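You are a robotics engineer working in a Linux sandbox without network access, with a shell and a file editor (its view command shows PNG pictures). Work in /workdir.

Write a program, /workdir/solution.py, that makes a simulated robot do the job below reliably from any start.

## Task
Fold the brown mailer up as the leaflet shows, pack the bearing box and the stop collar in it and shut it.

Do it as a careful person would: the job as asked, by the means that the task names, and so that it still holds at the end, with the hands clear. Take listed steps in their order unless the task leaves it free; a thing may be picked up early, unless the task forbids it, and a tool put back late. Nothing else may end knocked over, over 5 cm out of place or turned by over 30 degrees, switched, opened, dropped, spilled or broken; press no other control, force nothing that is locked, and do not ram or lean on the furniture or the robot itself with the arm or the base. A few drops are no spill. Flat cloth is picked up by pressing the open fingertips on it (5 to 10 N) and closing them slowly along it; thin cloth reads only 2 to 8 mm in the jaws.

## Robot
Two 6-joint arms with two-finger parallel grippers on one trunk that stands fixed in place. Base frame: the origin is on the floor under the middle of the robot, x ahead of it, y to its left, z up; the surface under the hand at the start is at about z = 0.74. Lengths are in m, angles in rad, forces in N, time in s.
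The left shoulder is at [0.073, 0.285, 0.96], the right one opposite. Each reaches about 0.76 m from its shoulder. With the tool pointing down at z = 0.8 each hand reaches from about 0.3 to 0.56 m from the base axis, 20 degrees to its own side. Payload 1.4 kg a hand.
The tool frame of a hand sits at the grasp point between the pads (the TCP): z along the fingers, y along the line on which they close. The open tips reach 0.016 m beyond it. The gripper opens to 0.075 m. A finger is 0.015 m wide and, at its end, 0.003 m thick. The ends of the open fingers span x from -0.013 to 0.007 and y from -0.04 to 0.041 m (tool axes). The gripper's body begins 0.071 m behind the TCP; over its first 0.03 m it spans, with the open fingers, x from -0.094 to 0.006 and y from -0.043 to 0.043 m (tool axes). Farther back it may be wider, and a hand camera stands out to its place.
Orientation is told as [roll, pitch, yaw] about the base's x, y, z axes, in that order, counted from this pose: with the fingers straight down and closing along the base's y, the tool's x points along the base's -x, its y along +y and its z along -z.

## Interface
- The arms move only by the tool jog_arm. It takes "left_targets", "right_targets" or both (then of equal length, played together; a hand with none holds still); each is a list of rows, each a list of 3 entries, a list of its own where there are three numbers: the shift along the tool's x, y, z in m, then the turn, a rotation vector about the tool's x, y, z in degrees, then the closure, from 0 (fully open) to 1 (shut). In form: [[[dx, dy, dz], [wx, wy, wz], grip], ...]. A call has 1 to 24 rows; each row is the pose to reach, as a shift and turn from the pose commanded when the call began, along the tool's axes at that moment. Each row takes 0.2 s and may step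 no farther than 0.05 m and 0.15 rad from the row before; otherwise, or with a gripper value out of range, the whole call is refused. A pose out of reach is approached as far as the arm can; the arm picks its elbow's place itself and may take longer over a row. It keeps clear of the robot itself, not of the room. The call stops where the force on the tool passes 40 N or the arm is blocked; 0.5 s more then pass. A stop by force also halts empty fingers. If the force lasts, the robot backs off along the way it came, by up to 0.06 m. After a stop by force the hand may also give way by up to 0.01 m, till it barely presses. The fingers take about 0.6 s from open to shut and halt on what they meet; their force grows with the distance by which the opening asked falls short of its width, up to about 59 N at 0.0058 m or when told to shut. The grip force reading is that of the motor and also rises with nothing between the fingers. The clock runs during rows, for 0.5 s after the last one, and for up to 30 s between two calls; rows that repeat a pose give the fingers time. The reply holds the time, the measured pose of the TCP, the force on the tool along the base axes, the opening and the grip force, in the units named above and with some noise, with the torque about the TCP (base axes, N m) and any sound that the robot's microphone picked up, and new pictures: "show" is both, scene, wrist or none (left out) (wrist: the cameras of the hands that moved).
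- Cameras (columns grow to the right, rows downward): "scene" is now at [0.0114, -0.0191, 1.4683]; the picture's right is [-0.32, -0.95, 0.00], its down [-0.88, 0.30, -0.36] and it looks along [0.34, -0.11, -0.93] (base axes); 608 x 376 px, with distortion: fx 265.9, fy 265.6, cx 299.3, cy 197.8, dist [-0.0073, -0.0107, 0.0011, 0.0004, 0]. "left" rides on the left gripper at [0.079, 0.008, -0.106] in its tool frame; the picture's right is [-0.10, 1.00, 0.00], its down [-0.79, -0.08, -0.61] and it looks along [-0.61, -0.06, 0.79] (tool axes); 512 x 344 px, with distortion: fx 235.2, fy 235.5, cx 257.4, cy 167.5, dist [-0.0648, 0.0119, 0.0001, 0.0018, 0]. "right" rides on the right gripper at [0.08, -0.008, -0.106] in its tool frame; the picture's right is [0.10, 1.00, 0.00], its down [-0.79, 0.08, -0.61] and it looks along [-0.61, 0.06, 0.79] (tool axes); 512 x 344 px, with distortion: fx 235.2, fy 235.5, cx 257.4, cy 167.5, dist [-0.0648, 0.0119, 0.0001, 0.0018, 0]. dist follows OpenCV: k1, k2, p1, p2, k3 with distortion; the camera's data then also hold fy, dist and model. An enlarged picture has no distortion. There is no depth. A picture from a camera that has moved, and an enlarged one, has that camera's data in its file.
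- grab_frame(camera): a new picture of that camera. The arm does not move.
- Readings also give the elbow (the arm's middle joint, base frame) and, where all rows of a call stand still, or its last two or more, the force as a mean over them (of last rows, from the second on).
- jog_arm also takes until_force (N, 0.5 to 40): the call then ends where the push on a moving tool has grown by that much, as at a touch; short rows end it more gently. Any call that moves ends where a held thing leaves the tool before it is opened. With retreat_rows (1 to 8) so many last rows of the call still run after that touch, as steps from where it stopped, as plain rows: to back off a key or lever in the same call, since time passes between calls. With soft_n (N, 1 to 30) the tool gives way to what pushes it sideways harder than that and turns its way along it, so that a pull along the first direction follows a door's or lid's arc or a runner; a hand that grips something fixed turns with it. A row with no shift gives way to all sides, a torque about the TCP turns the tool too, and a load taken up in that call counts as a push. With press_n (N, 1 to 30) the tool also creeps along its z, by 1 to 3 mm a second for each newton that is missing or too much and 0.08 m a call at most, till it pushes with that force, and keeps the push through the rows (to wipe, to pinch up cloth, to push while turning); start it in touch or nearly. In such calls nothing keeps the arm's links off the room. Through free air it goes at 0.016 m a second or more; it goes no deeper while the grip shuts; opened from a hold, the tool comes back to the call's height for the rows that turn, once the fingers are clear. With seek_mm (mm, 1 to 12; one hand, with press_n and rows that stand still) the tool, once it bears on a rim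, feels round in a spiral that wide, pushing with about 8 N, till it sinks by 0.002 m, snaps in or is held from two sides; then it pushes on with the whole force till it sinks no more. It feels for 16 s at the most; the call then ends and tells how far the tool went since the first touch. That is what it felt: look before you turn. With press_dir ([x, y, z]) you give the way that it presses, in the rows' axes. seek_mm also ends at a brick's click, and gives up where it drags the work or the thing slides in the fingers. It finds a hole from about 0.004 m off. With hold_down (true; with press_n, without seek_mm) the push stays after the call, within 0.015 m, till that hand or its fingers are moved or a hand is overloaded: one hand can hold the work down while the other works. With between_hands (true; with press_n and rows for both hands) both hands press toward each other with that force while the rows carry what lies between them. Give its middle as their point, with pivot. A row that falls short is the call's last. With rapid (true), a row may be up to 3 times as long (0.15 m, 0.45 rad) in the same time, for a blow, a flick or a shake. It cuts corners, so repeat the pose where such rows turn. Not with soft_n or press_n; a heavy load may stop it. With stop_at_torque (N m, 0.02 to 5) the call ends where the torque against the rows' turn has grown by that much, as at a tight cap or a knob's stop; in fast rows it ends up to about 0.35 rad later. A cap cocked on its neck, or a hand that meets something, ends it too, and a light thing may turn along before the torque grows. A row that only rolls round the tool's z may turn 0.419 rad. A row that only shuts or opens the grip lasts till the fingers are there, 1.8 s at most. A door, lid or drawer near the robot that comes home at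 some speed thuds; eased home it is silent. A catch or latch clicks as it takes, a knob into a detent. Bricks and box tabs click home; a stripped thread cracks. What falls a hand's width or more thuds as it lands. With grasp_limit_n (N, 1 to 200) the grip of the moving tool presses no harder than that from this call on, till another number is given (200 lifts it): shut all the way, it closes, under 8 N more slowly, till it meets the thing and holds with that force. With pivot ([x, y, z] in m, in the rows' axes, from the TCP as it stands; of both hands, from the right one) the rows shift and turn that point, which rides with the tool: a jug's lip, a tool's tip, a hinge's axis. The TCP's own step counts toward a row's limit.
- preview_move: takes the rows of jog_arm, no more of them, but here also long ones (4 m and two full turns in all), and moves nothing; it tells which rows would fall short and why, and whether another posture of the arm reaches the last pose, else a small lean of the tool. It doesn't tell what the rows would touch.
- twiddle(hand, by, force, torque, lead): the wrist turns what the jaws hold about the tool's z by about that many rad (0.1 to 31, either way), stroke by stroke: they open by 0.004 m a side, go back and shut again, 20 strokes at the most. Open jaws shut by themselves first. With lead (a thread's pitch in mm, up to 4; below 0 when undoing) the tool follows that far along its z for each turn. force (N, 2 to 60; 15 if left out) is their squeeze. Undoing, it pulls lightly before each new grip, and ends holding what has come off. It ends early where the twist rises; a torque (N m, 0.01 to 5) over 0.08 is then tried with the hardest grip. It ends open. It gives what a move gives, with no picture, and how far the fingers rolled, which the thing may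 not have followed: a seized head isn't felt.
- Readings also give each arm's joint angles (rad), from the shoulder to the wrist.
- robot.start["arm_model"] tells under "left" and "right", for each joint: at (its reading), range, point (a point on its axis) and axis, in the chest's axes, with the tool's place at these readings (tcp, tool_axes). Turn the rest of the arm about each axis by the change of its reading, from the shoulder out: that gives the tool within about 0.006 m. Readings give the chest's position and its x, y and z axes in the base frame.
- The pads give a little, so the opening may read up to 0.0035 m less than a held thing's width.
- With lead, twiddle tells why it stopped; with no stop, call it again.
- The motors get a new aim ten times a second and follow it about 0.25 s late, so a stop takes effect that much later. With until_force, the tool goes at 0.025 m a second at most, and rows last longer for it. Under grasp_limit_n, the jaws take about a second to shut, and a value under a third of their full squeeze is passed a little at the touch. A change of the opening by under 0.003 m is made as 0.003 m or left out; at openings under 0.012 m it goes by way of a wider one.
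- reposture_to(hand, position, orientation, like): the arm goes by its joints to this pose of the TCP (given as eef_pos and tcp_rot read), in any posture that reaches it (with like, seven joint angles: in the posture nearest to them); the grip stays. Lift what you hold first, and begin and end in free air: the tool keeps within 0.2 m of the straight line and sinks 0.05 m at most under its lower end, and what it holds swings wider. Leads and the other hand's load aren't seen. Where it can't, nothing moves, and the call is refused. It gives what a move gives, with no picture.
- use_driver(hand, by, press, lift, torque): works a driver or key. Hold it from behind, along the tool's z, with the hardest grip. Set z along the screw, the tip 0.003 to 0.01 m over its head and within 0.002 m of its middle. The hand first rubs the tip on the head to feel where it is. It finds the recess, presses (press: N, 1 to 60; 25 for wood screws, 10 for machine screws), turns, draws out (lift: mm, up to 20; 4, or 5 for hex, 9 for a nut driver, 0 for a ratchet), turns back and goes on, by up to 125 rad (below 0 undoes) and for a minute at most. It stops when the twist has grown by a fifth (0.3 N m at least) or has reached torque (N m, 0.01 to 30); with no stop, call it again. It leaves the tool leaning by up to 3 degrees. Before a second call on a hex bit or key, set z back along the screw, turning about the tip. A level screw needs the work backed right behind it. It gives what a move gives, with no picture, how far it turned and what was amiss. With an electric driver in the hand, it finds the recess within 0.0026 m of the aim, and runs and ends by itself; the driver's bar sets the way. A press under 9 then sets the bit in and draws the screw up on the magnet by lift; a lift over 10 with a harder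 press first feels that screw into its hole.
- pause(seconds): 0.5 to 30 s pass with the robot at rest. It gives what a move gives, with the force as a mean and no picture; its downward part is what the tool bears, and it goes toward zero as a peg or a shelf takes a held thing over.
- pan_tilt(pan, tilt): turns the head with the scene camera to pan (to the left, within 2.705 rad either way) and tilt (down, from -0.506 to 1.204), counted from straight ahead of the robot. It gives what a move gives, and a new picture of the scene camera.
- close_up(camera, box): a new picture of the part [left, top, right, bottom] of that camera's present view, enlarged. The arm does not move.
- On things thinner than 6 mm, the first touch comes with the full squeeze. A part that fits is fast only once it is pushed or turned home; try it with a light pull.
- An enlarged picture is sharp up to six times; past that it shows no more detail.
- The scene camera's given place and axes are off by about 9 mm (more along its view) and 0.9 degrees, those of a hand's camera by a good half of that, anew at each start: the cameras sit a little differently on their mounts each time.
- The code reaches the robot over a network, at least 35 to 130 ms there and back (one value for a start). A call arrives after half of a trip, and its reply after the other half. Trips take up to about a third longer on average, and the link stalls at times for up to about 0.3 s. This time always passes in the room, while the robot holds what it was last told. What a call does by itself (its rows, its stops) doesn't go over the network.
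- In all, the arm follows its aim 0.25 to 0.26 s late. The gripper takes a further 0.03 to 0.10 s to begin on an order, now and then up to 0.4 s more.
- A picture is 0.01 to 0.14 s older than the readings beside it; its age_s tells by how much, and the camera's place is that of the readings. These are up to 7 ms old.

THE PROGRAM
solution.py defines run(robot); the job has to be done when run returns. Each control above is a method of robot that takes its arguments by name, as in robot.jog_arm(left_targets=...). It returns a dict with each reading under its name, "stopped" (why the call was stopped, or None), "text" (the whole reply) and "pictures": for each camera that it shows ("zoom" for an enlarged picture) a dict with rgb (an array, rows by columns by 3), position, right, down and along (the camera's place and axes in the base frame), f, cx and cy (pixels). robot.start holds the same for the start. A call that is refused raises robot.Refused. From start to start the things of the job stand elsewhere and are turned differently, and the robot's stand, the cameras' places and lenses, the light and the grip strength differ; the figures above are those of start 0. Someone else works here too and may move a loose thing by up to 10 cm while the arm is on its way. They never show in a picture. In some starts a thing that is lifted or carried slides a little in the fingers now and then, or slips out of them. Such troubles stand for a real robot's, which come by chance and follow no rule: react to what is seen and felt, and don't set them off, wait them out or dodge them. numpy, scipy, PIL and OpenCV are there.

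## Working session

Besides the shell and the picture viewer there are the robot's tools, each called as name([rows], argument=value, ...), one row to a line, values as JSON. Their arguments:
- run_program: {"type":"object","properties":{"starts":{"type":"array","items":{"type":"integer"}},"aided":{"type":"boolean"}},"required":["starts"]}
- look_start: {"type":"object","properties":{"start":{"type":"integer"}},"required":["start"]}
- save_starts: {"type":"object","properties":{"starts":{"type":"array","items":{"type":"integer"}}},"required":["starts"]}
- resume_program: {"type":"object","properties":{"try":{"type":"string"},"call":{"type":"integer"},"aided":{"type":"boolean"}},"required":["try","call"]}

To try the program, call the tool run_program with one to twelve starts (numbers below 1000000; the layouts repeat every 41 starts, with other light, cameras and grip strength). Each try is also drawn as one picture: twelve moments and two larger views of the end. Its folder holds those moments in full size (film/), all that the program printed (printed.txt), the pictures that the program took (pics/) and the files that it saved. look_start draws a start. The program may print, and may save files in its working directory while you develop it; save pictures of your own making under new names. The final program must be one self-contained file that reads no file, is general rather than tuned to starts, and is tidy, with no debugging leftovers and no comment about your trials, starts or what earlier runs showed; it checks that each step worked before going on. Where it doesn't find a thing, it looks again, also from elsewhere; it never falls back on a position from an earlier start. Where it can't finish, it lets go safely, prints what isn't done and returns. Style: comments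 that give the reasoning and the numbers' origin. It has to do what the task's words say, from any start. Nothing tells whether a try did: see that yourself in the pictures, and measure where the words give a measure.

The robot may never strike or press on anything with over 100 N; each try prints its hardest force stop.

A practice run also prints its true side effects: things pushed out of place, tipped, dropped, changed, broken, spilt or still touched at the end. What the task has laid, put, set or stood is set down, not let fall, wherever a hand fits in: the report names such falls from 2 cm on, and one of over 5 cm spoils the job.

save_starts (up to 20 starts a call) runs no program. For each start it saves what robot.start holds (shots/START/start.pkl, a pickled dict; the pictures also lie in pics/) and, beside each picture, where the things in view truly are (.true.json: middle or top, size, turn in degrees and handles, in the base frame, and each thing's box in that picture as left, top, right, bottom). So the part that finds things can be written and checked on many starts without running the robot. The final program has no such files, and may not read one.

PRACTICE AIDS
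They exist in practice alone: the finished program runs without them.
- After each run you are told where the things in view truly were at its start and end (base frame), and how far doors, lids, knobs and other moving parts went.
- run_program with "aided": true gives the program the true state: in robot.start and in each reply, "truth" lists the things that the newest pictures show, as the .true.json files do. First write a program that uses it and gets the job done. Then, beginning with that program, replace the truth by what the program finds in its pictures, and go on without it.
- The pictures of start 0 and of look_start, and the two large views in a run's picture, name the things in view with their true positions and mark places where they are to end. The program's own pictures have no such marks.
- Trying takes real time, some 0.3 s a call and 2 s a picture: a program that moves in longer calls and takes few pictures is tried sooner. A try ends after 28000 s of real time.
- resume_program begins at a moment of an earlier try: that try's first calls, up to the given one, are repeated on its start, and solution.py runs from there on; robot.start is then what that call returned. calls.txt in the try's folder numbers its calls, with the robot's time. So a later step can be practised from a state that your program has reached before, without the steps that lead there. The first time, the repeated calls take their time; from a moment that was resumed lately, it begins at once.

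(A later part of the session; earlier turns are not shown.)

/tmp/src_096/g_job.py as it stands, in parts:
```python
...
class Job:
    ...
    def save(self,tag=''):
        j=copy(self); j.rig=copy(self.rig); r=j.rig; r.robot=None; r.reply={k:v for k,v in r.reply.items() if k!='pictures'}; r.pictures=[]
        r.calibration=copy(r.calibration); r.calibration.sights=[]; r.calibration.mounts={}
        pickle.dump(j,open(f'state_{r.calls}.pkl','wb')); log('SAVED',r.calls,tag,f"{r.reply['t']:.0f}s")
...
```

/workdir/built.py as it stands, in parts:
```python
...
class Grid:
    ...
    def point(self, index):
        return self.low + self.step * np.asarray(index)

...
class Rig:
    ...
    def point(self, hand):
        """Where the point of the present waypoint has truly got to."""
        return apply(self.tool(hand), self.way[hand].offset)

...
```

```bash
cd /workdir; cat src/h_fold.py; python - <<'E'
from PIL import Image, ImageDraw
fs=['117','131','159','171','212','234','246','268','289','309']
M=Image.new('RGB',(5*300,2*260))
for i,f in enumerate(fs):
    im=Image.open(f'runs/099_start1235/pics/{f}_zoom.png').convert('RGB'); im.thumbnail((300,260)); ImageDraw.Draw(im).text((3,3),f,fill=(255,255,0)); M.paste(im,((i%5)*300,(i//5)*260))
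M.point(lambda v:min(255,int(255*(v/255)**0.75))).save('/tmp/m.png')
E
```

```text
from g_job import *  #DEV


# ---------------------------------------------------------------- folding the tray

class Folder(Job):
    """Pictures 2 to 5 of the leaflet: front and back wall, ears and side walls.

    One hand folds while the other holds the blank, which weighs only 0.5 N. Card springs back:
    a long crease comes to rest at 0.62 of the angle it was bent to, less 9 degrees, and an ear's
    at 0.55, less 3. So a fold that is to stand at 90 degrees is first bent to about 160.

    Coordinates are those of way() and follow from the die cut. The tables of leans keep hand,
    camera and wrist clear of the card, of the bench and of the other hand all along a fold."""

    def on(self, name, x, y, z=0, **angles):
        """A point of a panel's flat outline in the mailer frame, and the way that folds the panel."""
        T = panel_poses({**self.angles, **{n.replace('_', ' '): a for n, a in angles.items()}})[name]
        return apply(T, (x, y, z)), T[:3, 2]

    def bend(self, hand, path, start, end, force, most, stride=14):
        """Pushes a flap from start to end degrees, and tells how far it got.

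        path(fold) is the fingertip's waypoint at that angle, with a unit force the way that folds.
        The arm gives way by 6 mm to the newton, so the force is found on the way: what the tip lags
        is added, at a little under the arm's 0.17 N/mm. Over most newtons, the flap has jammed."""
        rig, angles = self.rig, np.arange(start - 20, end + 20.0)
        track, reached = np.array([path(a).point for a in angles]), start
        for _ in range(30):
            way = path(min(reached + stride, end + 4))
            rig.go({hand: way.but(force=force * way.force)}, step=14, settle=1)
            tip = rig.point(hand)
            reached = angles[np.linalg.norm(track - tip, axis=1).argmin()]
            self.st(f'bend {reached:.0f} f{force:.1f}', hand)
            force = max(force + 0.14 * (way.point - tip) @ way.force, 0)
            if reached >= end - 3 or force > most:
                break
        return reached

    def ease(self, hand, path, start, end):
        """Goes back along the path without force, so that the flap follows instead of snapping back."""
        self.rig.go({hand: [path(a).but(force=0) for a in np.linspace(start, end, 7)[1:]]}, step=14)

    def crease(self, hand, s):
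        """Presses the back (s = 1) or front wall (-1) on to 156 degrees, and gives the push's direction.

        From 135 degrees on, its ears bear on the flat side flaps and are bent outward, which takes
        some 22 N. The force may run 9 N ahead of what is felt at first, and then grows by 2 N a time.
        The wall yields to the first 7 N at about 141 degrees, which halves the error in its angle."""
        rig, force, first = self.rig, 7, None
        for _ in range(10):
            _, y, z = self.tip(hand)
            fold = angle(z, s * y - WALL_Y)
            push = turn(2, self.place[2]) @ unit(vec(0, -s * sin(fold), cos(fold)) - 0.5 * UP)
            rig.go({hand: rig.here(hand, force * push)}, step=6, settle=2)
            _, y, z = self.tip(hand)
            fold = angle(z, s * y - WALL_Y)
            first = first or fold
            self.st(f'crease {force:.0f} {fold:.1f} {fold + (141 - first) / 2:.1f}', hand)
            if fold + (141 - first) / 2 > 156:
                break
            force = min(max(force + 2, 9 - rig.load(hand) @ push) if fold < first + 9 else force + 2, 36)
        return push

    def behind_lid(self, hand, lid=4):
        """Path of the shut tips behind the lid, which is the lever that folds the back wall.

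        The lid's own crease gives by some 4 degrees. Past the upright the tips move down onto the
        wall itself, and they drag toward its foot so that the blank is pressed down, not along."""
        def path(fold):
            x, y, *lean, drag = between(
                fold + lid - 4, (0, 15, 35, 60, 80, 100, 112, 124, 135, 137),
                (68, 68, 68, 68, 68, 68, 64, 54, 42, 42), (186, 186, 186, 186, 186, 186, 186, 150, 106, 106),
                (60, 70, 72, 68, 58, 46, 40, 30, 24, 24), (-10, -10, -10, 0, 8, 14, 10, 12, 16, 16),
                (0, 0, 0, 0, 0, 0, 10, 35, 62, 62), (0, 0, 0, 0.4, 0.4, 0.4, 0.6, 0.6, 0.6, 0))
            point, push = self.on('lid', x, y, -4, back=fold, lid=lid)
            return self.way(hand, point, lean, 0, 0, unit(push - drag * vec(0, cos(fold), sin(fold))))
        return path

    def lift_back(self, hand):
        """Raises lid and back wall, so that they stay at about 45 degrees and a hand gets behind them.

        A wing is peeled up, and the shut tips slide under it and on under the lid."""
        rig, other, path = self.rig, OTHER[hand], self.behind_lid(hand)
        self.peel(hand, (134.5, 186), 0, 32, 25)
        rig.go({hand: self.way(hand, (160, 186, 70), (50, -10, 0))})
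        self.hold(other, (20, -14), (30, -16, 90), 0, 24)
        rig.go({hand: [self.way(hand, (x, 186, z), (lean, -10, 0), 0, 0, (-push, 0, 0.7 * push)) for x, z, lean, push in
                       ((150, 20, 55, 0), (145, 2, 55, 0), (118, 2, 55, 0), (92, 3, 57, 1.5), (66, 8, 60, 2))]}, step=15)
        self.st('under', hand)
        reached = self.bend(hand, path, 8, 100, 2, 6)
        self.ease(hand, path, reached, 34)
        self.let_go(other, (130, -20, 110))
        self.let_go(hand, (110, 0, 10))
        self.angles.update({'back': 44, hand + ' wing': 20})

    def astride_front(self, hand, x):
        """Path of the jaws across the front wall. The outer finger pushes, 11 mm below the wall's edge."""
        def path(fold):
            lean = np.interp(fold, (20, 60, 110, 160), (28, 32, 25, 15))
            edge, push = self.on('front', x, -119, -CARD / 2, front=fold)
            along = vec(0, sin(lean), -cos(lean)) if fold < 90 - lean else vec(0, cos(fold), -sin(fold))
            width = np.interp(fold, (90, 120), (50, 30))
            return self.way(hand, edge + 11 * along, (np.interp(fold, (10, 50), (5, 18)), -lean, 90), width, 1, push)
        return path

    def lift_front(self, hand):
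        """Peels the front wall up, gets a finger under it and bends it to where it stays at about 35 degrees."""
        rig, other, path = self.rig, OTHER[hand], self.astride_front(hand, 55)
        if self.angles.get('front', 0) < 9:
            self.peel(hand, (55, -122), -90, 33, -18)
        rig.go({hand: self.way(hand, (55, -135, 70), (5, -28, 90), 50, 1)})
        self.hold(other, (55, -2), (28, 0, 90), 55, 28)
        rig.go({hand: [self.way(hand, p, (5, -28, 90), 50, 1) for p in ((55, -130, 3), (55, -116, 3))]}, step=25)
        self.st('under', hand)
        reached = self.bend(hand, path, 8, 76, 3, 9)
        self.ease(hand, path, reached, 20)
        self.let_go(other, (110, 0, 90))
        self.let_go(hand, (0, -20, 70))
        self.angles['front'] = 35

    def fold_back(self, hand):
        """Overbends the back wall and, while it is pinned down, bends the lid's crease backward.

        The lid then leans out by 25 degrees, and leaves the tray open to the hands and the camera."""
        rig, other, path = self.rig, OTHER[hand], self.behind_lid(hand)
        self.hold(other, (168, 0), (40, 0, 90), OPENING, 30)
        rig.go({hand: [self.way(hand, (180, 40, 110), (40, -10, 40)), self.way(hand, (160, 165, 70), (66, -25, 0)),
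                       path(36).but(force=0)]})
        self.bend(hand, path, 44, 134, 0.5, 6, 12)
        self.crease(hand, 1)
        rig.go({hand: rig.here(hand, -20 * UP)}, step=12, settle=1)
        self.st('pinned', hand)

        def under_tuck(fold, x=58):
            point, closing = self.on('tuck', x, 258, 16, back=161, lid=-fold)
            return self.way(other, point, between(fold, (15, 58), (70, 64), (-13, -38), (0, -35)), 0, 0, -closing)
        self.let_go(other, (20, 0, 45))
        self.st('let go', hand)
        low = -6 - self.tries       # about midway between the tuck and the front wall's ear below it
        rig.go({other: [under_tuck(low, x).but(force=0) for x in (170, 170, 58)]})
        self.st('under')
        reached = self.bend(other, under_tuck, -3, 60, 1.5, 7)
        self.st('opened')
        self.ease(other, under_tuck, reached, 15)
        self.let_go(other, (110, -10, 10))
        self.hold(other, (168, 0), (40, 0, 90), OPENING, 30, height=90)
        rig.go({hand: rig.here(hand, -4 * UP)}, step=8)
        self.angles['lid'] = -25
        self.ease(hand, self.behind_lid(hand, -26), 152, 82)
        self.let_go(hand, (100, -5, 10))
        self.let_go(other, (30, -10, 60))
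        self.angles.update({'back': 92, 'left back ear': -38, 'right back ear': -38})

    def fold_front(self, hand):
        """Overbends the front wall, with the other hand pressing on the far side flap."""
        rig, other, path = self.rig, OTHER[hand], self.astride_front(hand, -35)
        self.hold(other, (168, 0), (40, 0, 90), OPENING, 30, height=90)
        rig.go({hand: [path(20).but(force=0).raised(70), path(20).but(force=0)]}, step=25)
        self.bend(hand, path, 30, 138, 1, 8)
        push = self.crease(hand, -1)
        rig.go({hand: rig.here(hand, 5 * push)}, step=8)
        self.ease(hand, path, 136, 78)
        self.let_go(hand)
        self.let_go(other)
        self.angles.update({'front': 92, 'left front ear': -38, 'right front ear': -38})

    def ear(self, hand, wall):
        """Comes round behind an ear, which folding its wall has bent outward, and overbends it inward.

        A front ear is also pushed upward, or its lower edge would rub along the side flap."""
        s, knots = (-1 if wall == 'front' else 1), (0, 30, 60, 90, 120, 145, 165)
        leans = (((53, 48, 42, 40, 38, 35, 35), (-22, -26, -24, -12, -3, 4, 6), (-25, -35, -50, -65, -72, -75, -75)) if s < 0 else
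                 ((58, 58, 57, 50, 40, 30, 22), (-12, -12, -13, -20, -30, -37, -39), (-12, -10, -15, -30, -45, -58, -68)))

        def path(fold, x=130, z=-4):
            y, lift = between(fold, knots, (70, 72, 80, 86, 80, 74, 70), (0.4, 0.7, 0.5, 0, 0, 0, 0))
            point, push = self.on(f'right {wall} ear', x, y * s, z, **{f'right_{wall}_ear': fold})
            return self.way(hand, point, between(fold, knots, *leans), 0, 0, unit(push + (s < 0) * lift * UP))
        # The finger's broad back passes 7 mm from the ear's end. The corner is repeated so that it is not cut.
        wide = 112 if s > 0 else -119 - 2 * self.tries
        self.rig.go({hand: [self.way(hand, point, between(0, knots, *leans))
                            for point in ((205, 40 * s, 45), (180, wide, 22), (180, wide, 22), (110, wide, 17))]})
        self.rig.go({hand: [path(-62, 122).but(force=0), path(-15).but(force=path(-15).force)]}, step=15)
        self.st('behind', hand)
        reached = self.bend(hand, path, -15, 155 if s < 0 else 164, 1.5, 4, stride=24)
        left = min(reached - 20, 75)
        self.ease(hand, path, reached, left)
        self.rig.go({hand: [path(left, 135, -16).but(force=0), path(left, 135, -30).but(force=0).raised(70)]}, step=25)
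        self.angles[f'{hand} {wall} ear'] = 85 if reached > 145 else 10
        self.st('free', hand)

    def stand_wall(self, hand, wall):
        """Takes a wall by one of its ears and tips it in until the ear stands on the base.

        Folding the ears leaves the walls leaning out by up to 8 degrees, and a crease's friction
        keeps them so. The ears' top edges are then too high for the side walls to roll over."""
        rig, s = self.rig, (-1 if wall == 'front' else 1)
        start, bent = 80, np.clip(self.angles[f'{hand} {wall} ear'], 70, 95)

        def astride(fold, down=0):
            point, _ = self.on(f'right {wall} ear', 120, 99 * s, **{wall: fold, f'right_{wall}_ear': bent})
            lean = (28 if s > 0 else 6) + s * (fold - 90)
            return self.way(hand, point, attitude_of(turn(0, lean) @ attitude(0, 0, s * (90 - bent))), 34, 0, -down * UP)
        above = astride(start).but(astride(start).point - 55 * astride(start).pose[:3, 2])
        rig.go({hand: above})
        rig.go({hand: astride(start)}, step=15, settle=1)
        rig.gripping.add(hand)
        rig.go({hand: astride(start)}, settle=4, grasp_limit_n=15)
        self.st('ear held', hand)
        rig.go({hand: [astride(88, 2), astride(97, 4)]}, step=5, settle=2)
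        self.st('stood', hand)
        rig.gripping.discard(hand)
        rig.go({hand: rig.here(hand)}, settle=3, grasp_limit_n=200)
        rig.go({hand: above}, step=25)
        self.angles[wall] = 90

    def stand_walls(self, hand):
        """Stands the back and the front wall upright."""
        for wall in ('back', 'front'):
            self.stand_wall(hand, wall)

    def astride(self, hand, point, tilt, lean, width, force=(0, 0, 0)):
        """The jaws across a side wall, tilted outward and leant toward the front; point is the inner tip."""
        return self.way(hand, point, attitude_of(turn(1, tilt) @ turn(0, lean) @ attitude(0, 0, 0)), width, 1, force)

    def raising(self, hand):
        """Path of the inner finger under a side flap's end, while the flap rises and its end curls a little."""
        def path(fold):
            curl, tilt, depth, lean, width = between(fold, (0, 20, 45, 95), (10, 24, 24, 24), (52, 52, 50, 42), (8, 10, 13, 22),
                                                     (8, 12, 18, 20), (0, 0, 0, 56))
            edge, push = self.on('right inner', 223, -8, -CARD / 2 - 2,
                                 right_outer=fold, right_top=curl / 3, right_inner=2 * curl / 3)
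            slope = max(fold + curl, 90 - tilt)
            return self.astride(hand, edge - depth * vec(cos(slope), 0, sin(slope)), tilt, lean, width, push)
        return path

    def rolling(self, hand):
        """Path that rolls the top and the inner wall over, curl degrees in all.

        The inner finger pulls the inner wall down, and the outer one stands behind the outer wall."""
        def path(curl):
            outer, inner, tilt, y, lean, back = between(
                curl, (25, 60, 90, 120, 150, 180), (96, 98, 92, 90, 90, 90), (16, 38, 52, 66, 78, 90), (42, 36, 25, 14, 5, 0),
                (-8, -14, -20, -20, -20, -20), (20, 23, 26, 26, 26, 26), (108, 100, 96, 96, 95.5, 95))
            point, push = self.on('right inner', 201, y, -CARD / 2 - 1,
                                  right_outer=outer, right_top=curl - inner, right_inner=inner)
            return self.astride(hand, point, tilt, lean, min((back - point[0]) / cos(tilt), OPENING), push)
        return path

    def catch_side(self, hand):
        """Takes a side wall that has sprung open again between the jaws and stands it up."""
        rig, start = self.rig, self.angles[f'{hand} outer']

        def path(fold, out=0):
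            point, push = self.on('right outer', SIDE_X + 42, -20, -3 - out, right_outer=fold)
            tilt = 112 - fold
            return self.astride(hand, point - 62 * vec(cos(tilt), 0, -sin(tilt)), tilt, 22, 62, push)
        outside = path(start, 8).but(force=0)
        rig.go({hand: outside.but(outside.point - 70 * outside.pose[:3, 2])})
        self.hold(OTHER[hand], (35, 6), (26, -6, 88), 0, 22, height=100)
        rig.go({hand: outside}, step=20)
        self.bend(hand, path, start, 92, 1, 5)

    def raise_side(self, hand):
        """Peels a side flap's end up, which leaves it 9 mm off the bench, slides under it and stands the flap up."""
        rig, other = self.rig, OTHER[hand]
        self.peel(hand, (226, -28), 0, 32, 24, 68)
        outside = self.astride(hand, (238, -8, 1), 52, 8, 0)
        rig.go({hand: outside.raised(60)})
        self.hold(other, (35, 6), (26, -6, 88), 0, 22, height=100)
        rig.go({hand: [outside.raised(15), outside]}, step=20)
        rig.go({hand: self.astride(hand, (211, -8, 0), 52, 8, 0)}, step=9)
        self.st('under', hand)
        self.bend(hand, self.raising(hand), 0, 95, 1.2, 5)

    def press_ridge(self, hand):
        """Bends a side wall's top strip down with the inner finger's pad, while the outer finger keeps the wall up.

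        The spring of that crease is what sinks the tabs. Rolling bends it too little where the strip
        meets a high ear, or a front or back wall that leans in; 25 N push either out of the way."""
        rig = self.rig
        rig.go({hand: [self.astride(hand, (x, -20, z), tilt, 22, width, (-1.5, 0, 0))
                       for x, z, tilt, width in ((60, 78, 32, 42), (77, 72, 40, 24), (77, 56, 40, 24))]}, step=8, settle=1)
        self.st('ridge', hand)
        for force in (12, 20, 27, 2):
            rig.go({hand: rig.here(hand, force * unit(0.6 * rig.way[hand].pose[:3, 2] - UP))}, step=8, settle=1)
            self.st(f'ridge {force}', hand)

    def seat(self, hand):
        """Pinches the double wall to its 10 mm and brings the inner wall's tabs into their slots.

        The tabs then still bear on the slots' edge by a few tenths of a mm. They slip in as the
        lightly shut jaws are pushed down the wall, which shows as the hand sinking."""
        rig = self.rig

        def across(z, width=14):
            return self.way(hand, (90, -16, z), attitude_of(turn(0, 22) @ attitude(0, 0, 0)), width)
        rig.gripping.add(hand)
        for squeeze in (30, 45):
            rig.go({hand: across(10, 11)}, step=6, settle=5, grasp_limit_n=squeeze)
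            self.st(f'shut {squeeze}', hand)
            if rig.width(hand) < 11.5:
                break
        rig.gripping.discard(hand)
        rig.go({hand: across(10)}, settle=3)
        rig.go({hand: across(26)}, settle=1, step=10)
        rig.gripping.add(hand)
        rig.go({hand: across(26)}, settle=5, grasp_limit_n=6)
        press, top = unit(0.6 * rig.way[hand].pose[:3, 2] - UP), rig.point(hand)[2]
        for force in (12, 19, 26, 33):
            rig.go({hand: rig.here(hand, force * press, 0)}, step=6, settle=2)
            self.st(f'push {force} clicks {rig.clicks}', hand)
            if rig.point(hand)[2] < top - 8:
                break
        here = rig.here(hand)
        rig.go({hand: here}, step=6)
        rig.gripping.discard(hand)
        rig.go({hand: here.but(width=30)}, settle=2, grasp_limit_n=200)
        self.let_go(hand, (0, -30, 90))

    def press_home(self, hand):
        """Presses on top of a side wall until its two tabs click. For a second try the wall is seated anew."""
        rig = self.rig
        if self.angles[f'{hand} outer'] < 75:
            self.side_wall(hand)
        elif self.tries:
            way = self.astride(hand, (72, -16, 10), 0, 22, 32)
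            rig.go({hand: way.but(way.point - 85 * way.pose[:3, 2])})
            rig.go({hand: way}, step=15, settle=1)
            self.seat(hand)
        self.touch(hand, self.way(hand, (89, -10, 67), (0, -8, 90)), 35)
        for force in (25, 34):
            rig.go({hand: rig.here(hand, -force * UP)}, step=8, settle=2)
            self.st(f'top clicks {rig.clicks}', hand)
            if rig.clicks >= 2:
                break
        self.let_go(hand)

    def ear_in(self, hand, wall):
        """Folds one ear in, with the other hand pressing on the far side flap."""
        self.hold(OTHER[hand], (176, -10), (36, 0, 90), 72, 31, height=60)
        self.ear(hand, wall)
        self.let_go(OTHER[hand], (50, 0, 80))

    def side_wall(self, hand):
        """Raises one side wall and rolls it over the ears; one that has sprung open is taken as it stands."""
        self.rig.clicks = 0
        if self.angles.get(f'{hand} outer', 0) > 30:
            self.catch_side(hand)
            self.press_ridge(hand)
        else:
            self.raise_side(hand)
            self.bend(hand, self.rolling(hand), 25, 128, 1.5, 9)
        self.rig.go({hand: [self.astride(hand, (66, -18, 30), 5, 24, 31, (1.5, 0, -2)),
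                            self.astride(hand, (68, -16, 9), 0, 22, 30, (1.5, 0, -2))]}, step=8, settle=1)
        self.st('low', hand)
        self.seat(hand)
        self.let_go(OTHER[hand], (20, -10, 100))
        self.angles.update({f'{hand} {name}': 90 for name in ('outer', 'top', 'inner', 'back ear', 'front ear')}, back=89, front=89)
```

View /tmp/m.png

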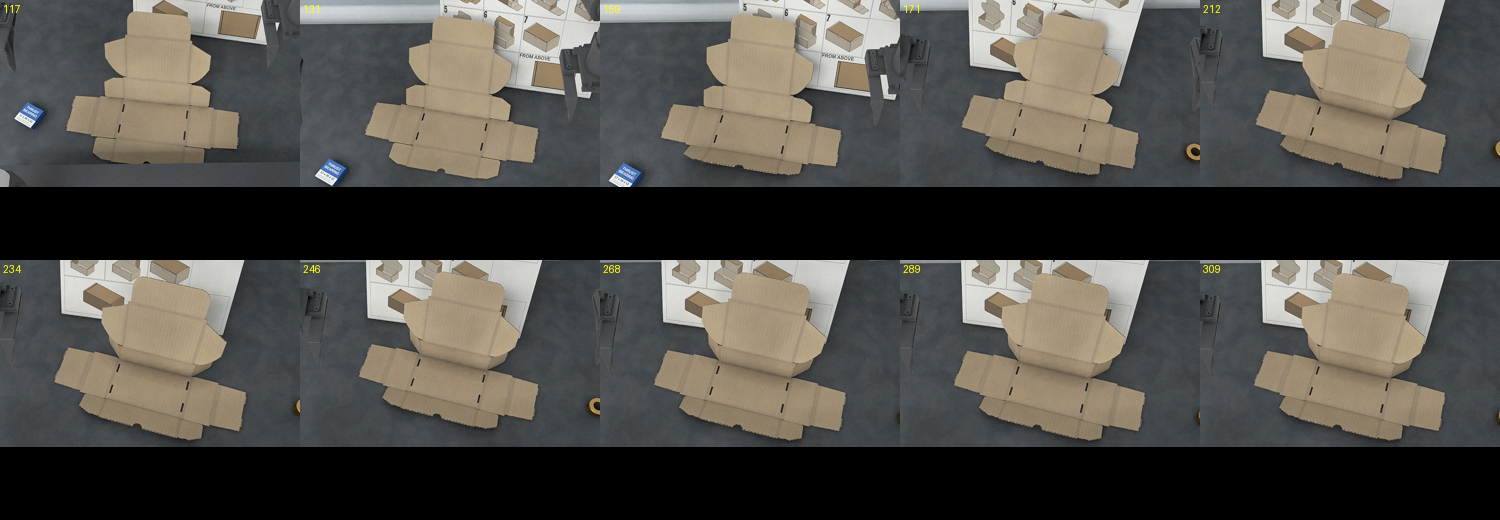

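```bash
cd /workdir; cp /tmp/sol_main.py solution.py; cat solution.py; cat src/l_run.py
```

```text
import sys; sys.path.insert(0,'/workdir/src')
import l_run
def run(robot):
    l_run.run(robot)
    robot.pan_tilt(pan=2.5,tilt=-0.5)
from k_goods import *  #DEV


# ---------------------------------------------------------------- the whole job

def steps_for(worker):
    """The leaflet's steps in order; the goods go in before the first wing is folded."""
    other = OTHER[worker]
    return [('lift_back', worker), ('lift_front', worker), ('fold_back', worker), ('fold_front', worker),
            ('ear_in', worker, 'back'), ('ear_in', other, 'back'), ('ear_in', worker, 'front'), ('ear_in', other, 'front'),
            ('stand_walls', other), ('side_wall', other), ('press_home', other), ('side_wall', worker), ('press_home', worker),
            ('packing',), ('fold_wing', other), ('fold_wing', worker), ('shut', worker)]


def aims(name, hand, wall=None):
    """The folds that are measured after a step, with the range in which each has to stand.

    The limits lie between what a good fold reads and where one ends that the finger has lost."""
    def over(least):
        return least, 180
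    return {'lift_back': {'back': over(33)},
            'lift_front': {'front': over(22), 'back': over(28)},
            'fold_back': {'back': over(84), 'lid': (-45, -8), 'front': over(15)},
            'fold_front': {'front': over(76), 'back': over(80), 'lid': (-45, 0)},
            'ear_in': {f'{hand} {wall} ear': over(50), 'front': over(55), 'back': over(55)},
            'stand_walls': {'back': over(85)},
            'side_wall': {f'{hand} outer': over(78), 'lid': (-45, 20)},
            'press_home': {f'{hand} outer': over(78)},
            'fold_wing': {f'{hand} wing': over(80), 'lid': (-45, 20), 'tuck': over(-45)},
            'shut': {'lid': over(85), 'tuck': over(70), 'left wing': over(70), 'right wing': over(70)}}[name]


class Foreman(Packer):
    """Plans where each step is done, has it done, and checks it before the next."""

    scripts = ()

    def plan(self, worker):
        """Goes through the job in thought: (rating, scripts, outlines of the ground that it takes up)."""
        scripts, states = [], [{}]
        for step in steps_for(worker):
            scripts.append(Script(self, step, states[-1]))
            states.append(scripts[-1].angles)
        place, done, rating, ground = self.place, 0, 0, []
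        fingers = block((-25, 25), (-25, 25), (0,))[[0, 1, 3, 2]]
        while done < len(scripts):
            goal, room, count = self.choose_place(scripts[done:], place)
            strokes = self.plan_strokes(place, states[done], goal) if 'right outer' not in states[done] else []
            if 'right outer' not in states[done]:
                rating -= max(remoteness(strokes[-1][0][-1] if strokes else place, goal) - 10, 0)
            log('plan', worker, scripts[done].step, goal, round(room), count, len(strokes))
            for path, grips in strokes:
                for frame, spot in zip(on_table(path), path):
                    ground += low_card(spot, states[done])
                    ground += [apply(frame, fingers + (*grip[:2], 0)) for grip in grips.values()]
            for script in scripts[done:done + count]:
                if script.step[0] not in ('packing', 'fold_wing', 'shut'):
                    ground += script.low_parts(goal)
            rating += min(room, 15) - 20 - 3 * max(-room, 0)
            place, done = goal, done + count
        return rating, scripts, ground

    def clear_ground(self, ground):
        """Parks the goods where neither blank nor hands will touch them."""
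        grid = self.rig.bench.grid
        distance = grid.distance(grid.fill(ground))
        for item in self.items:
            for _ in range(6):
                if grid.lookup(distance, item.place) > 45 and self.packing_hand(item)[0] > 5:
                    break
                spot = self.free_spot(item, lambda points: grid.lookup(distance, points))
                log('park', item.name, item.place, spot, grid.lookup(distance, spot))
                if np.linalg.norm(spot - item.place[:2]) < 20:
                    break
                if not self.attempt(self.park, item, spot):
                    self.attempt(self.find, item)
            else:
                raise Failed(f'the {item.name} could not be moved out of the way')

    def make_room(self, scripts, wanted=ROOMY - 6):
        """Moves the mailer unless the next step has room where it is."""
        goal = None
        for _ in range(10):
            room = scripts[0].room(self.rig, self.place[None])[0]
            if room > wanted and (goal is None or remoteness(self.place, goal) < 25):
                break
            if goal is None:
                goal, best, _ = self.choose_place(scripts, self.place)
            log('make room', round(room), goal, round(best))
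            if room > best - 6 and remoteness(self.place, goal) < 25:
                break
            if any(self.angles.get(f'{hand} outer', 0) > 45 for hand in SIDE):
                self.attempt(self.drag, goal)
            elif stroke := self.plan_stroke(self.place, self.angles, goal, [item.place for item in self.items]):
                self.attempt(self.slide, *stroke)
            elif len(scripts) > 1:      # no slide leads there, so a place for the next step alone must do
                goal, scripts = None, scripts[:1]
            else:
                break
            self.locate()
        log('room', scripts[0].step, round(room))
        if room < -12:
            raise Failed('there is no room on the bench for the next fold')

    def fold(self, scripts):
        """Has the next step done, up to four times, until the folds stand as they should."""
        name, *arguments = scripts[0].step
        ranges = aims(name, *arguments)
        for tries in range(4):
            self.tries = tries
            if tries:
                self.make_room(scripts[:1], 26)
            else:
                self.make_room(scripts)
            self.save(f'before {name}')  #DEV
            before = self.place
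            self.attempt(getattr(self, name), *arguments)
            self.locate(*ranges)
            unseen = name == 'shut' and not self.attempt(self.look_at_lid, *arguments)
            # A front ear stands against card in the picture. One that jams shoves the mailer along instead.
            jammed = name == 'ear_in' and remoteness(self.place, before) > 16 and tries < 2
            loose = name == 'press_home' and not self.rig.clicks
            if not (unseen or jammed or loose) and all(low <= self.angles[fold] <= high for fold, (low, high) in ranges.items()):
                log('DONE', scripts[0].step, {k: round(self.angles[k]) for k in ranges}, self.true())
                return
            print(f'{name} has not worked:', ', '.join(f'{fold} at {self.angles[fold]:.0f} degrees' for fold in ranges))
            log('NOT DONE', scripts[0].step, {k: round(self.angles[k]) for k in ranges}, self.true())
            for hand in SIDE:       # a side wall that has not caught unrolls as it falls back
                if (outer := self.angles.get(f'{hand} outer', 0)) < 75:
                    self.angles[f'{hand} top'], self.angles[f'{hand} inner'] = (47, 65) if outer > 30 else (0, 0)
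        raise Failed(f'the step {name} did not succeed')

    def pack(self, item, scripts):
        """Gets the item into the tray; one that lies awkwardly is first moved, or the tray moved off it."""
        grid = self.rig.bench.grid
        for _ in range(8):
            ground = grid.distance(grid.fill(footprint(self.place, {})))
            if self.packing_hand(item)[0] > -5:
                self.make_room(scripts)
                self.attempt(self.stow, item)
            elif max(self.access(item).values()) > -8:
                self.attempt(self.park, item, self.free_spot(item, lambda points: grid.lookup(ground, points) - 30))
            else:
                self.attempt(self.drag, self.place + (*(50 * unit((self.place - item.place)[:2])), 0))
            self.locate()
            if self.packed(item):
                return
            self.attempt(self.find, item)
        raise Failed(f'the {item.name} could not be packed')

    def prepare(self):
        """Finds everything, chooses the hand that folds the long walls, and clears the ground for that plan."""
        self.survey()
        for item in self.items:
            if not self.see(item, self.rig.overview):
                self.find(item)
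        self.attempt(self.rest)
        self.map_reach()
        _, self.scripts, ground = max((self.plan(worker) for worker in ('right', 'left')), key=lambda plan: plan[0])
        self.clear_ground(ground)
        self.locate()

    def work(self):
        """Does the steps in their order; self.scripts holds those that are still to do."""
        while self.scripts:
            if self.scripts[0].step == ('packing',):
                self.make_room(self.scripts)
                self.save('before pack')  #DEV
                for item in self.items:
                    self.pack(item, self.scripts)
            else:
                self.fold(self.scripts)
            self.scripts = self.scripts[1:]


def run(robot):
    foreman = Foreman(robot)
    try:
        foreman.prepare()
        foreman.work()
        print('The mailer is folded, packed and shut.')
        log('FINISHED')
    except Exception as trouble:    # whatever went wrong, the hands are not left pressing on anything
        import traceback; log(traceback.format_exc()[-700:])  #DEV
        foreman.retreat()
        steps = ', '.join(' '.join(script.step).replace('_', ' ') for script in foreman.scripts)
        print(f'Gave up: {trouble}. Not done: {steps or "all of the folding, packing and shutting"}.')
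```

run_program(starts=[1235], aided=true)

```text
start 1235: the program ran to its end; ended at 1043 s after 558 calls; force stops 0; side effects: none; picture: runs/100_start1235/film.png
truly, at the start (base frame, m): brown mailer middle [0.248, 0.018, 0.741], turned -114.0 degrees; bearing box middle [0.2, 0.354, 0.749], turned -53.0 degrees; brown mailer inside top [0.252, 0.016, 0.743], turned -114.0 degrees; stop collar middle [0.353, -0.4, 0.748], turned 164.0 degrees; brown mailer left outer wall middle [0.3, 0.132, 0.741], turned to -0.0 degrees (shut 90.0, open 0.0); brown mailer left wall top middle [0.314, 0.164, 0.741], turned to 0.0 degrees (shut 90.0, open 0.0); brown mailer left back ear middle [0.374, 0.087, 0.741], turned to 0.0 degrees (shut 90.0, open 0.0); brown mailer left inner wall middle [0.328, 0.195, 0.741], turned to 0.0 degrees (shut 90.0, open 0.0); brown mailer left front ear middle [0.217, 0.159, 0.741], turned to -0.0 degrees (shut 90.0, open 0.0); brown mailer back wall middle [0.328, -0.019, 0.741], turned to -0.0 degrees (shut 90.0, open 0.0); brown mailer right back ear middle [0.279, -0.123, 0.741], turned to 0.0 degrees (shut 90.0, open 0.0); brown mailer right lid wing middle [0.363, -0.15, 0.741], turned to 0.0 degrees (shut 90.0, open 0.0); brown mailer left lid wing middle [0.451, 0.041, 0.741], turned to 0.0 degrees (shut 90.0, open 0.0); brown mailer front wall middle [0.168, 0.054, 0.741], turned to 0.0 degrees (shut 90.0, open 0.0); brown mailer right outer wall middle [0.196, -0.096, 0.741], turned to -0.0 degrees (shut 90.0, open 0.0); brown mailer right wall top middle [0.182, -0.127, 0.741], turned to 0.0 degrees (shut 90.0, open 0.0)
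truly, at the end (base frame, m): brown mailer middle [0.386, -0.045, 0.741], turned -93.0 degrees; bearing box middle [0.376, -0.02, 0.752], turned 177.0 degrees; brown mailer right wall top middle [0.382, -0.135, 0.805], turned to 87.3 degrees (shut 90.0, open 0.0); brown mailer left wall top middle [0.39, 0.045, 0.805], turned to 87.4 degrees (shut 90.0, open 0.0); brown mailer right outer wall middle [0.382, -0.138, 0.773], turned to 89.6 degrees (shut 90.0, open 0.0); brown mailer right front ear middle [0.35, -0.133, 0.772], turned to 89.5 degrees (shut 90.0, open 0.0); brown mailer left front ear middle [0.358, 0.047, 0.772], turned to 89.5 degrees (shut 90.0, open 0.0); brown mailer right inner wall middle [0.382, -0.131, 0.774], turned to 92.0 degrees (shut 90.0, open 0.0); brown mailer left outer wall middle [0.39, 0.049, 0.773], turned to 89.6 degrees (shut 90.0, open 0.0); brown mailer right lid wing middle [0.383, -0.127, 0.779], turned to 90.7 degrees (shut 90.0, open 0.0); brown mailer left inner wall middle [0.39, 0.041, 0.774], turned to 92.0 degrees (shut 90.0, open 0.0); brown mailer left lid wing middle [0.391, 0.037, 0.779], turned to 89.8 degrees (shut 90.0, open 0.0); brown mailer lid middle [0.386, -0.045, 0.802], turned to 91.2 degrees (shut 90.0, open 0.0); brown mailer front wall middle [0.329, -0.042, 0.773], turned to 89.2 degrees (shut 90.0, open 0.0); brown mailer tuck flap middle [0.332, -0.042, 0.772], turned to 88.4 degrees (shut 90.0, open 0.0); brown mailer back wall middle [0.442, -0.047, 0.773], turned to 91.2 degrees (shut 90.0, open 0.0)
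truly, parts that move: brown mailer left outer wall turns from 90 (shut) to 0 (open) degrees: -0 at the start, -1.3 to 90.4 on the way, 89.6 at the end; brown mailer left wall top turns from 90 (shut) to 0 (open) degrees: 0 at the start, -0.5 to 98 on the way, 87.4 at the end; brown mailer left back ear turns from 90 (shut) to 0 (open) degrees: 0 at the start, -75.6 to 166.9 on the way, 89.5 at the end; brown mailer left inner wall turns from 90 (shut) to 0 (open) degrees: 0 at the start, -0.3 to 110.6 on the way, 92 at the end; brown mailer left front ear turns from 90 (shut) to 0 (open) degrees: -0 at the start, -72.9 to 160.5 on the way, 89.5 at the end; brown mailer back wall turns from 90 (shut) to 0 (open) degrees: -0 at the start, -0.1 to 161.5 on the way, 91.2 at the end; brown mailer right back ear turns from 90 (shut) to 0 (open) degrees: 0 at the start, -75.6 to 160.8 on the way, 89.5 at the end; brown mailer right lid wing turns from 90 (shut) to 0 (open) degrees: 0 at the start, 0 to 170.3 on the way, 90.7 at the end
side_wall was broken off: stopped in row 5 (right hand): the held thing left the tool; the commanded pose is now the measured one
The mailer is folded, packed and shut.
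```

```bash
cd /workdir; ls runs/100_start1235 | head -30 | tr '\n' ' '; cat lg | head; F=$(ls runs/100_start1235/*.txt | tr '\n' ' '); echo $F; awk '/SAVED.*before fold_back/{f=1} /SAVED.*before ear_in/{if(f)exit} f' runs/100_start1235/log.txt | cut -c1-230
```

```text
calls.txt film film.png log.txt pics printed.txt solution.py state_116.pkl state_150.pkl state_196.pkl state_223.pkl state_251.pkl state_269.pkl state_287.pkl state_304.pkl state_318.pkl state_364.pkl state_370.pkl state_415.pkl state_429.pkl state_454.pkl state_485.pkl state_508.pkl state_78.pkl #!/bin/bash
# lg RUN_START from_pattern [n]: log from the last match of the pattern
f=/workdir/runs/$1/log.txt; n=$(grep -n -E "$2" $f | tail -1 | cut -d: -f1); tail -n +${n:-1} $f | tr -s ' ' | sed 's/\[ /[/g; s/ \]/]/g; s/\. / /g; s/\.\]/]/g' | sed -E 's/ [A-Za-z]+=-?[012]\b//g; s/ ([LR][IO]W|[LR]WT)=(8[6-9]|9[0-3])//g' | grep -v -E "${X:-^NOTHING}" | head -${3:-40} | cut -c1-${W:-200}
runs/100_start1235/calls.txt runs/100_start1235/log.txt runs/100_start1235/printed.txt
SAVED 150 before fold_back 300s
153 308s hold l [-163.1    3.6    7.8] e[ 3.  3. -0.] F[-7.   3.4 28.5] w74.5 | BW=41 FW=39 lid=-1 M[411, -107, 742] -106.0
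155 313s bend 57 f0.5 r [ 67.5 124.5 105.9] e[-0. -4. -3.] F[-0.2 -1.3 -0.8] w0.0 | BW=58 LOW=2 RLW=23 TF=-1 M[411, -107, 747] -106.0 tilt 3
156 314s bend 68 f0.1 r [ 69.2 104.6 119.5] e[ 1.  2. -3.] F[ 1.2  3.  -0.8] w0.0 | BW=70 LIW=1 LOW=2 LWT=1 lid=1 RLW=22 TF=-1 M[411, -107, 748] -106.0 tilt 3
157 315s bend 79 f0.3 r [ 69.4  80.7 123.8] e[ 1.  2. -5.] F[ 0.5  0.5 -0.5] w0.0 | BW=80 LOW=2 lid=2 RLW=22 TF=-1 M[411, -107, 747] -106.0 tilt 3
158 316s bend 89 f0.5 r [ 68.8  58.4 127.9] e[ 1.  5. -3.] F[ 0.4  1.7 -0.4] w0.0 | BW=91 lid=3 RLW=22 ROW=1 TF=-1 M[411, -108, 742] -106.0
159 318s bend 99 f0.9 r [ 69.   35.3 125.1] e[ 1.  4. -4.] F[-0.7  1.4 -0.7] w0.0 | BW=101 lid=4 RLW=22 ROW=1 TF=-1 M[411, -108, 742] -106.0
160 319s bend 110 f1.0 r [ 64.9  12.5 119.9] e[ 1.  3. -2.] F[-0.9  1.5  0.3] w0.0 | BW=112 lid=4 RLW=22 ROW=1 TF=-1 M[411, -108, 742] -106.0
161 320s bend 122 f1.0 r [56.2  8.2 87.7] e[1. 3. 1.] F[ 0.3  0.5 -0.3] w0.0 | BW=121 lid=4 RLW=22 ROW=1 TF=-1 M[411, -108, 742] -106.0
162 322s bend 133 f1.3 r [43.  24.7 47.9] e[-0.  2.  4.] F[1.2 0.6 2.4] w0.0 | BW=131 FW=39 lid=1 RLW=22 M[411, -108, 742] -106.0
163 324s crease 7 128.3 134.6 r [41.4 21.6 44.3] e[-2. -3. -4.] F[-1.2  3.8  3.2] w0.0 | BW=137 FW=39 LBE=-2 lid=1 RBE=-2 RLW=22 M[410, -108, 742] -106.0
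164 326s crease 14 145.8 152.2 r [46.1 -1.7 39.5] e[  5. -23.  -5.] F[-2.2  6.6  7.8] w0.0 | BW=142 FW=39 LBE=-11 lid=1 RBE=-11 RLW=22 M[394, -108, 742] -111.0
165 328s crease 16 148.5 154.8 r [45.  -4.1 37.2] e[-1. -2. -2.] F[-1.8  6.3 12.5] w0.0 | BW=145 FW=39 LBE=-19 lid=1 RBE=-19 RLW=22 M[393, -108, 741] -111.0
166 329s crease 18 150.6 156.9 r [45.3 -5.4 34.9] e[ 0. -1. -2.] F[-1.6  6.5 14. ] w0.0 | BW=148 FW=39 LBE=-25 lid=1 RBE=-25 RLW=22 M[393, -108, 741] -111.0
167 331s pinned r [45.6 -7.6 33.8] e[ 0. -2. -1.] F[-0.9  0.1 17.8] w0.0 | BW=150 FW=39 LBE=-31 lid=1 RBE=-31 RLW=22 M[393, -108, 741] -111.0
168 333s let go r [46.2 -9.2 32. ] e[ 1. -4. -3.] F[-1.4 -0.3 16. ] w0.0 | BW=151 FW=39 LBE=-38 lid=1 RBE=-38 RLW=22 M[393, -108, 741] -111.0
169 337s under l [ -65.  -140.    38.7] e[-7.  2.  1.] F[-3.2 -0.5  0.5] w0.0 r [50.3 -9.5 27.6] e[ 5. -4. -7.] F[-2.1 -0.2 14.9] w0.0 | BW=157 FW=38 LLW=2 RBE=-59 RLW=22 TF=-1 M[393, -112, 741] -111.0
170 338s bend 10 f1.5 l [ -62.  -126.9   73.5] e[-4.  4. -4.] F[-0.7  0.9 -2.5] w0.0 | BW=159 FW=38 LLW=-1 lid=-10 RBE=-68 RLW=22 TF=-1 M[392, -112, 741] -110.0
171 340s bend 22 f1.7 l [ -61.6 -111.8   97.4] e[-4.  3. -7.] F[-1.5 -0.5 -2. ] w0.0 | BW=159 FW=38 LBE=-68 LLW=-1 lid=-23 RBE=-68 RLW=22 TF=-1 M[392, -112, 741] -110.0
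172 341s bend 35 f2.1 l [-62.4 -90.7 117.1] e[-4.  5. -9.] F[-0.3  0.  -3.4] w0.0 | BW=159 FW=38 LBE=-68 LLW=-1 lid=-35 RBE=-68 RLW=22 TF=-1 M[392, -112, 741] -110.0
173 342s bend 49 f2.3 l [-61.5 -67.8 139. ] e[-3.  2. -5.] F[ 0.1 -1.4 -0.9] w0.0 | BW=159 FW=38 LBE=-68 LLW=-1 lid=-48 RBE=-68 RLW=21 TF=-1 M[392, -112, 741] -110.0
174 344s bend 64 f2.3 l [-59.9 -36.3 159.9] e[-2.  2.  3.] F[-0.4 -1.8  0.1] w0.0 | BW=159 FW=38 LBE=-69 LLW=-1 lid=-64 RBE=-69 RLW=21 TF=-1 M[392, -112, 741] -110.0
174 344s opened l [-59.9 -36.3 159.9] e[-2.  2.  3.] F[-0.4 -1.8  0.1] w0.0 r [ 51.8 -10.4  25.2] e[  6.  -5. -10.] F[-1.3  0.4 13.9] w0.0 | BW=159 FW=38 LBE=-69 LLW=-1 lid=-64 RBE=-69 RLW=21 TF=-1 M[392, -112, 741] -110.0
179 356s hold l [-164.7    5.8    7.1] e[ 3.  3. -1.] F[-5.7  4.7 27.9] w74.9 | BW=162 FW=38 LBE=-76 LLW=-1 lid=-28 RBE=-76 RLW=21 M[392, -112, 741] -110.0
locate None ('back', 'lid', 'front') [ 393.1 -110.3 -109.6   97.6  -29.3   37.1] moved [-19.   -5.   -3.5] 206 0.84 iou 0.868 | LLW=-1 RBE=-43 RLW=21 TF=-1 M[391, -112, 742] -110.0
locate None ('back', 'lid', 'front') [ 393.1 -110.3 -109.6   97.7  -29.3   37.1] moved [-19.   -5.   -3.5] 206 0.84 iou 0.868 | LLW=-1 RBE=-43 RLW=21 TF=-1 M[391, -112, 742] -110.0
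DONE ('fold_back', 'right') {'back': 96, 'lid': -29, 'front': 37} | LLW=-1 RBE=-43 RLW=21 TF=-1 M[391, -112, 742] -110.0
make room 15 [ 420. -120. -106.] 35
187 377s in l [-230.1   -1.7    1.5] e[-3. -2.  2.] F[-4.4 -0.1  2.4] w0.0 r [234.9  -4.8   1.1] e[ 8. -5.  2.] F[ 6.2 -1.5  4.3] w0.0 | LBE=-43 LLW=-1 RBE=-43 RLW=21 M[392, -111, 741] -110.0
  lag [-6. -0.] [ 3. -3.]
  lag [-8.  1.] [-4. -0.]
  lag [-2. -1.] [-5. -1.]
  lag [-4. -1.] [-5. -1.]
  lag [-1. -1.] [-5.  0.]
193 386s slid l [-230.    -5.9    1.5] e[-3. -6.  3.] F[-5.2 -0.1  2. ] w0.0 r [234.1  -0.5   2. ] e[ 7. -0.  3.] F[2.5 1.1 4.4] w0.0 | LBE=-43 LLW=-1 RBE=-43 RLW=21 M[417, -122, 741] -106.0
locate None () [ 418.3 -120.1 -105.3] moved [-1.7 -0.1  0.7] 160 0.63 iou 0.865 | LLW=-1 RBE=-43 RLW=21 TF=-1 M[417, -122, 741] -106.0
room ('fold_front', 'right') 33
SAVED 196 before fold_front 391s
199 398s hold l [-163.7    5.9    8.6] e[5. 5. 1.] F[-5.2  4.8 27.7] w74.5 | BW=90 FW=38 LBE=-43 LLW=-1 lid=-26 RLW=21 M[417, -122, 742] -106.0
201 404s bend 45 f1.0 r [-36.2 -96.1  34.6] e[-1.  1.  0.] F[-0.8 -1.1  0. ] w50.0 | BW=90 FW=45 LBE=-43 LLW=-1 lid=-26 RBE=-43 M[417, -122, 742] -106.0
202 406s bend 56 f0.9 r [-35.5 -86.4  42.6] e[-1. -2. -2.] F[-0.9 -0.7 -1.3] w50.0 | BW=90 FW=56 LBE=-43 LLW=-1 LOW=-1 lid=-26 RBE=-43 M[417, -122, 742] -106.0
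203 406s bend 62 f1.3 r [-34.4 -81.3  45.4] e[ 1. -6. -4.] F[-0.2 -2.8 -0.9] w50.2 | BW=90 FW=62 LBE=-43 LLW=-1 LOW=-1 lid=-26 RLW=21 M[417, -122, 742] -105.0
204 408s bend 72 f2.3 r [-33.7 -73.2  48.6] e[ 1. -3. -3.] F[ 0.2 -2.7 -0.5] w50.2 | BW=90 FW=71 LBE=-43 LLW=-1 LOW=-1 lid=-26 RLW=21 M[417, -122, 742] -105.0
205 408s bend 80 f2.7 r [-32.3 -66.6  50.5] e[ 3. -5. -2.] F[ 1.4 -3.5 -0.6] w50.2 | BW=90 FW=79 LBE=-43 LLW=-1 LOW=-1 lid=-26 RLW=21 M[418, -122, 742] -105.0
206 409s bend 91 f3.5 r [-33.4 -56.9  52. ] e[ 2. -2. -1.] F[-0.1 -3.8  0.3] w47.5 | BW=90 FW=89 LBE=-43 LLW=-1 LOW=-1 lid=-26 RLW=21 M[418, -122, 742] -105.0
207 411s bend 102 f3.8 r [-31.8 -47.3  49.6] e[ 3. -3. -2.] F[ 0.8 -4.  -0.7] w40.3 | BW=90 FW=102 LBE=-43 LLW=-1 lid=-26 RLW=21 M[418, -123, 742] -105.0
208 412s bend 113 f4.1 r [-31.8 -38.4  47.1] e[ 3. -3. -1.] F[ 0.5 -4.6  0.6] w32.8 | BW=90 FW=113 LBE=-43 LLW=-1 lid=-26 RLW=21 M[418, -123, 742] -105.0
209 413s bend 128 f4.4 r [-32.7 -26.7  42.4] e[ 2. -0. -1.] F[ 1.  -3.3  2.3] w30.1 | BW=90 FW=127 LBE=-43 LLW=-1 lid=-26 RBE=-43 M[418, -123, 742] -105.0
210 414s bend 137 f4.3 r [-33.  -20.8  36.9] e[ 2. -4.  2.] F[ 1.8 -4.2  5.1] w30.1 | BW=90 FW=137 LBE=-43 LFE=-2 LLW=-1 lid=-26 RBE=-43 RFE=-2 M[418, -123, 741] -105.0
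211 415s crease 7 134.4 137.7 r [-35.9 -19.3  38. ] e[-3.  1.  1.] F[-1.2 -2.6  4.9] w29.9 | BW=90 FW=137 LBE=-43 LFE=-3 LLW=-1 lid=-26 RBE=-43 RFE=-3 M[418, -123, 741] -105.0
212 417s crease 15 138.5 141.8 r [-35.8 -16.8  35.1] e[ 0.  2. -3.] F[-1.5 -4.5  8.6] w30.1 | BW=90 FW=141 LBE=-43 LFE=-8 LLW=-1 lid=-26 RBE=-43 RFE=-8 M[418, -123, 741] -105.0
213 419s crease 19 141.8 145.2 r [-36.8 -15.   32.6] e[-1.  2. -3.] F[-1.4 -6.4 12.9] w30.1 | BW=90 FW=144 LBE=-43 LFE=-16 LLW=-1 lid=-26 RBE=-43 RFE=-16 M[418, -123, 741] -105.0
214 421s crease 23 145.2 148.5 r [-38.7 -12.9  30.3] e[-2.  2. -2.] F[-2.3 -6.9 17.1] w29.9 | BW=90 FW=148 LBE=-43 LFE=-24 LLW=-1 lid=-26 RBE=-43 RFE=-24 M[418, -123, 741] -105.0
215 422s crease 25 148.2 151.5 r [-38.8 -11.3  28.1] e[-0.  2. -2.] F[-2.  -6.7 19.5] w29.9 | BW=90 FW=150 LBE=-43 LFE=-31 LLW=-1 lid=-26 RBE=-43 RFE=-31 M[418, -123, 741] -105.0
216 424s crease 27 150.8 154.1 r [-40.3  -9.6  26.2] e[-1.  2. -2.] F[-2.3 -6.3 22.1] w29.7 | BW=90 FW=153 LBE=-43 LFE=-42 LLW=-1 lid=-26 RBE=-43 RFE=-42 M[418, -123, 741] -105.0
217 425s crease 29 157.6 160.9 r [-38.6  -8.6  19.8] e[ 2.  1. -6.] F[-2.7 -5.1 21.5] w29.5 | BW=90 FW=160 LBE=-43 LFE=-65 LLW=-1 lid=-26 RBE=-43 RFE=-65 M[418, -123, 741] -105.0
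locate None ('front', 'back', 'lid') [ 419.9 -120.4 -104.8   91.4   91.4  -27.1] moved [ 1.6 -0.4  0.6] 240 0.86 iou 0.882 | LFE=-38 LLW=-1 RBE=-43 RFE=-38 RLW=21 TF=-1 M[418, -123, 742] -105.0
DONE ('fold_front', 'right') {'front': 91, 'back': 91, 'lid': -27} | LFE=-38 LLW=-1 RBE=-43 RFE=-38 RLW=21 TF=-1 M[418, -123, 742] -105.0
room ('ear_in', 'right', 'back') 47
```

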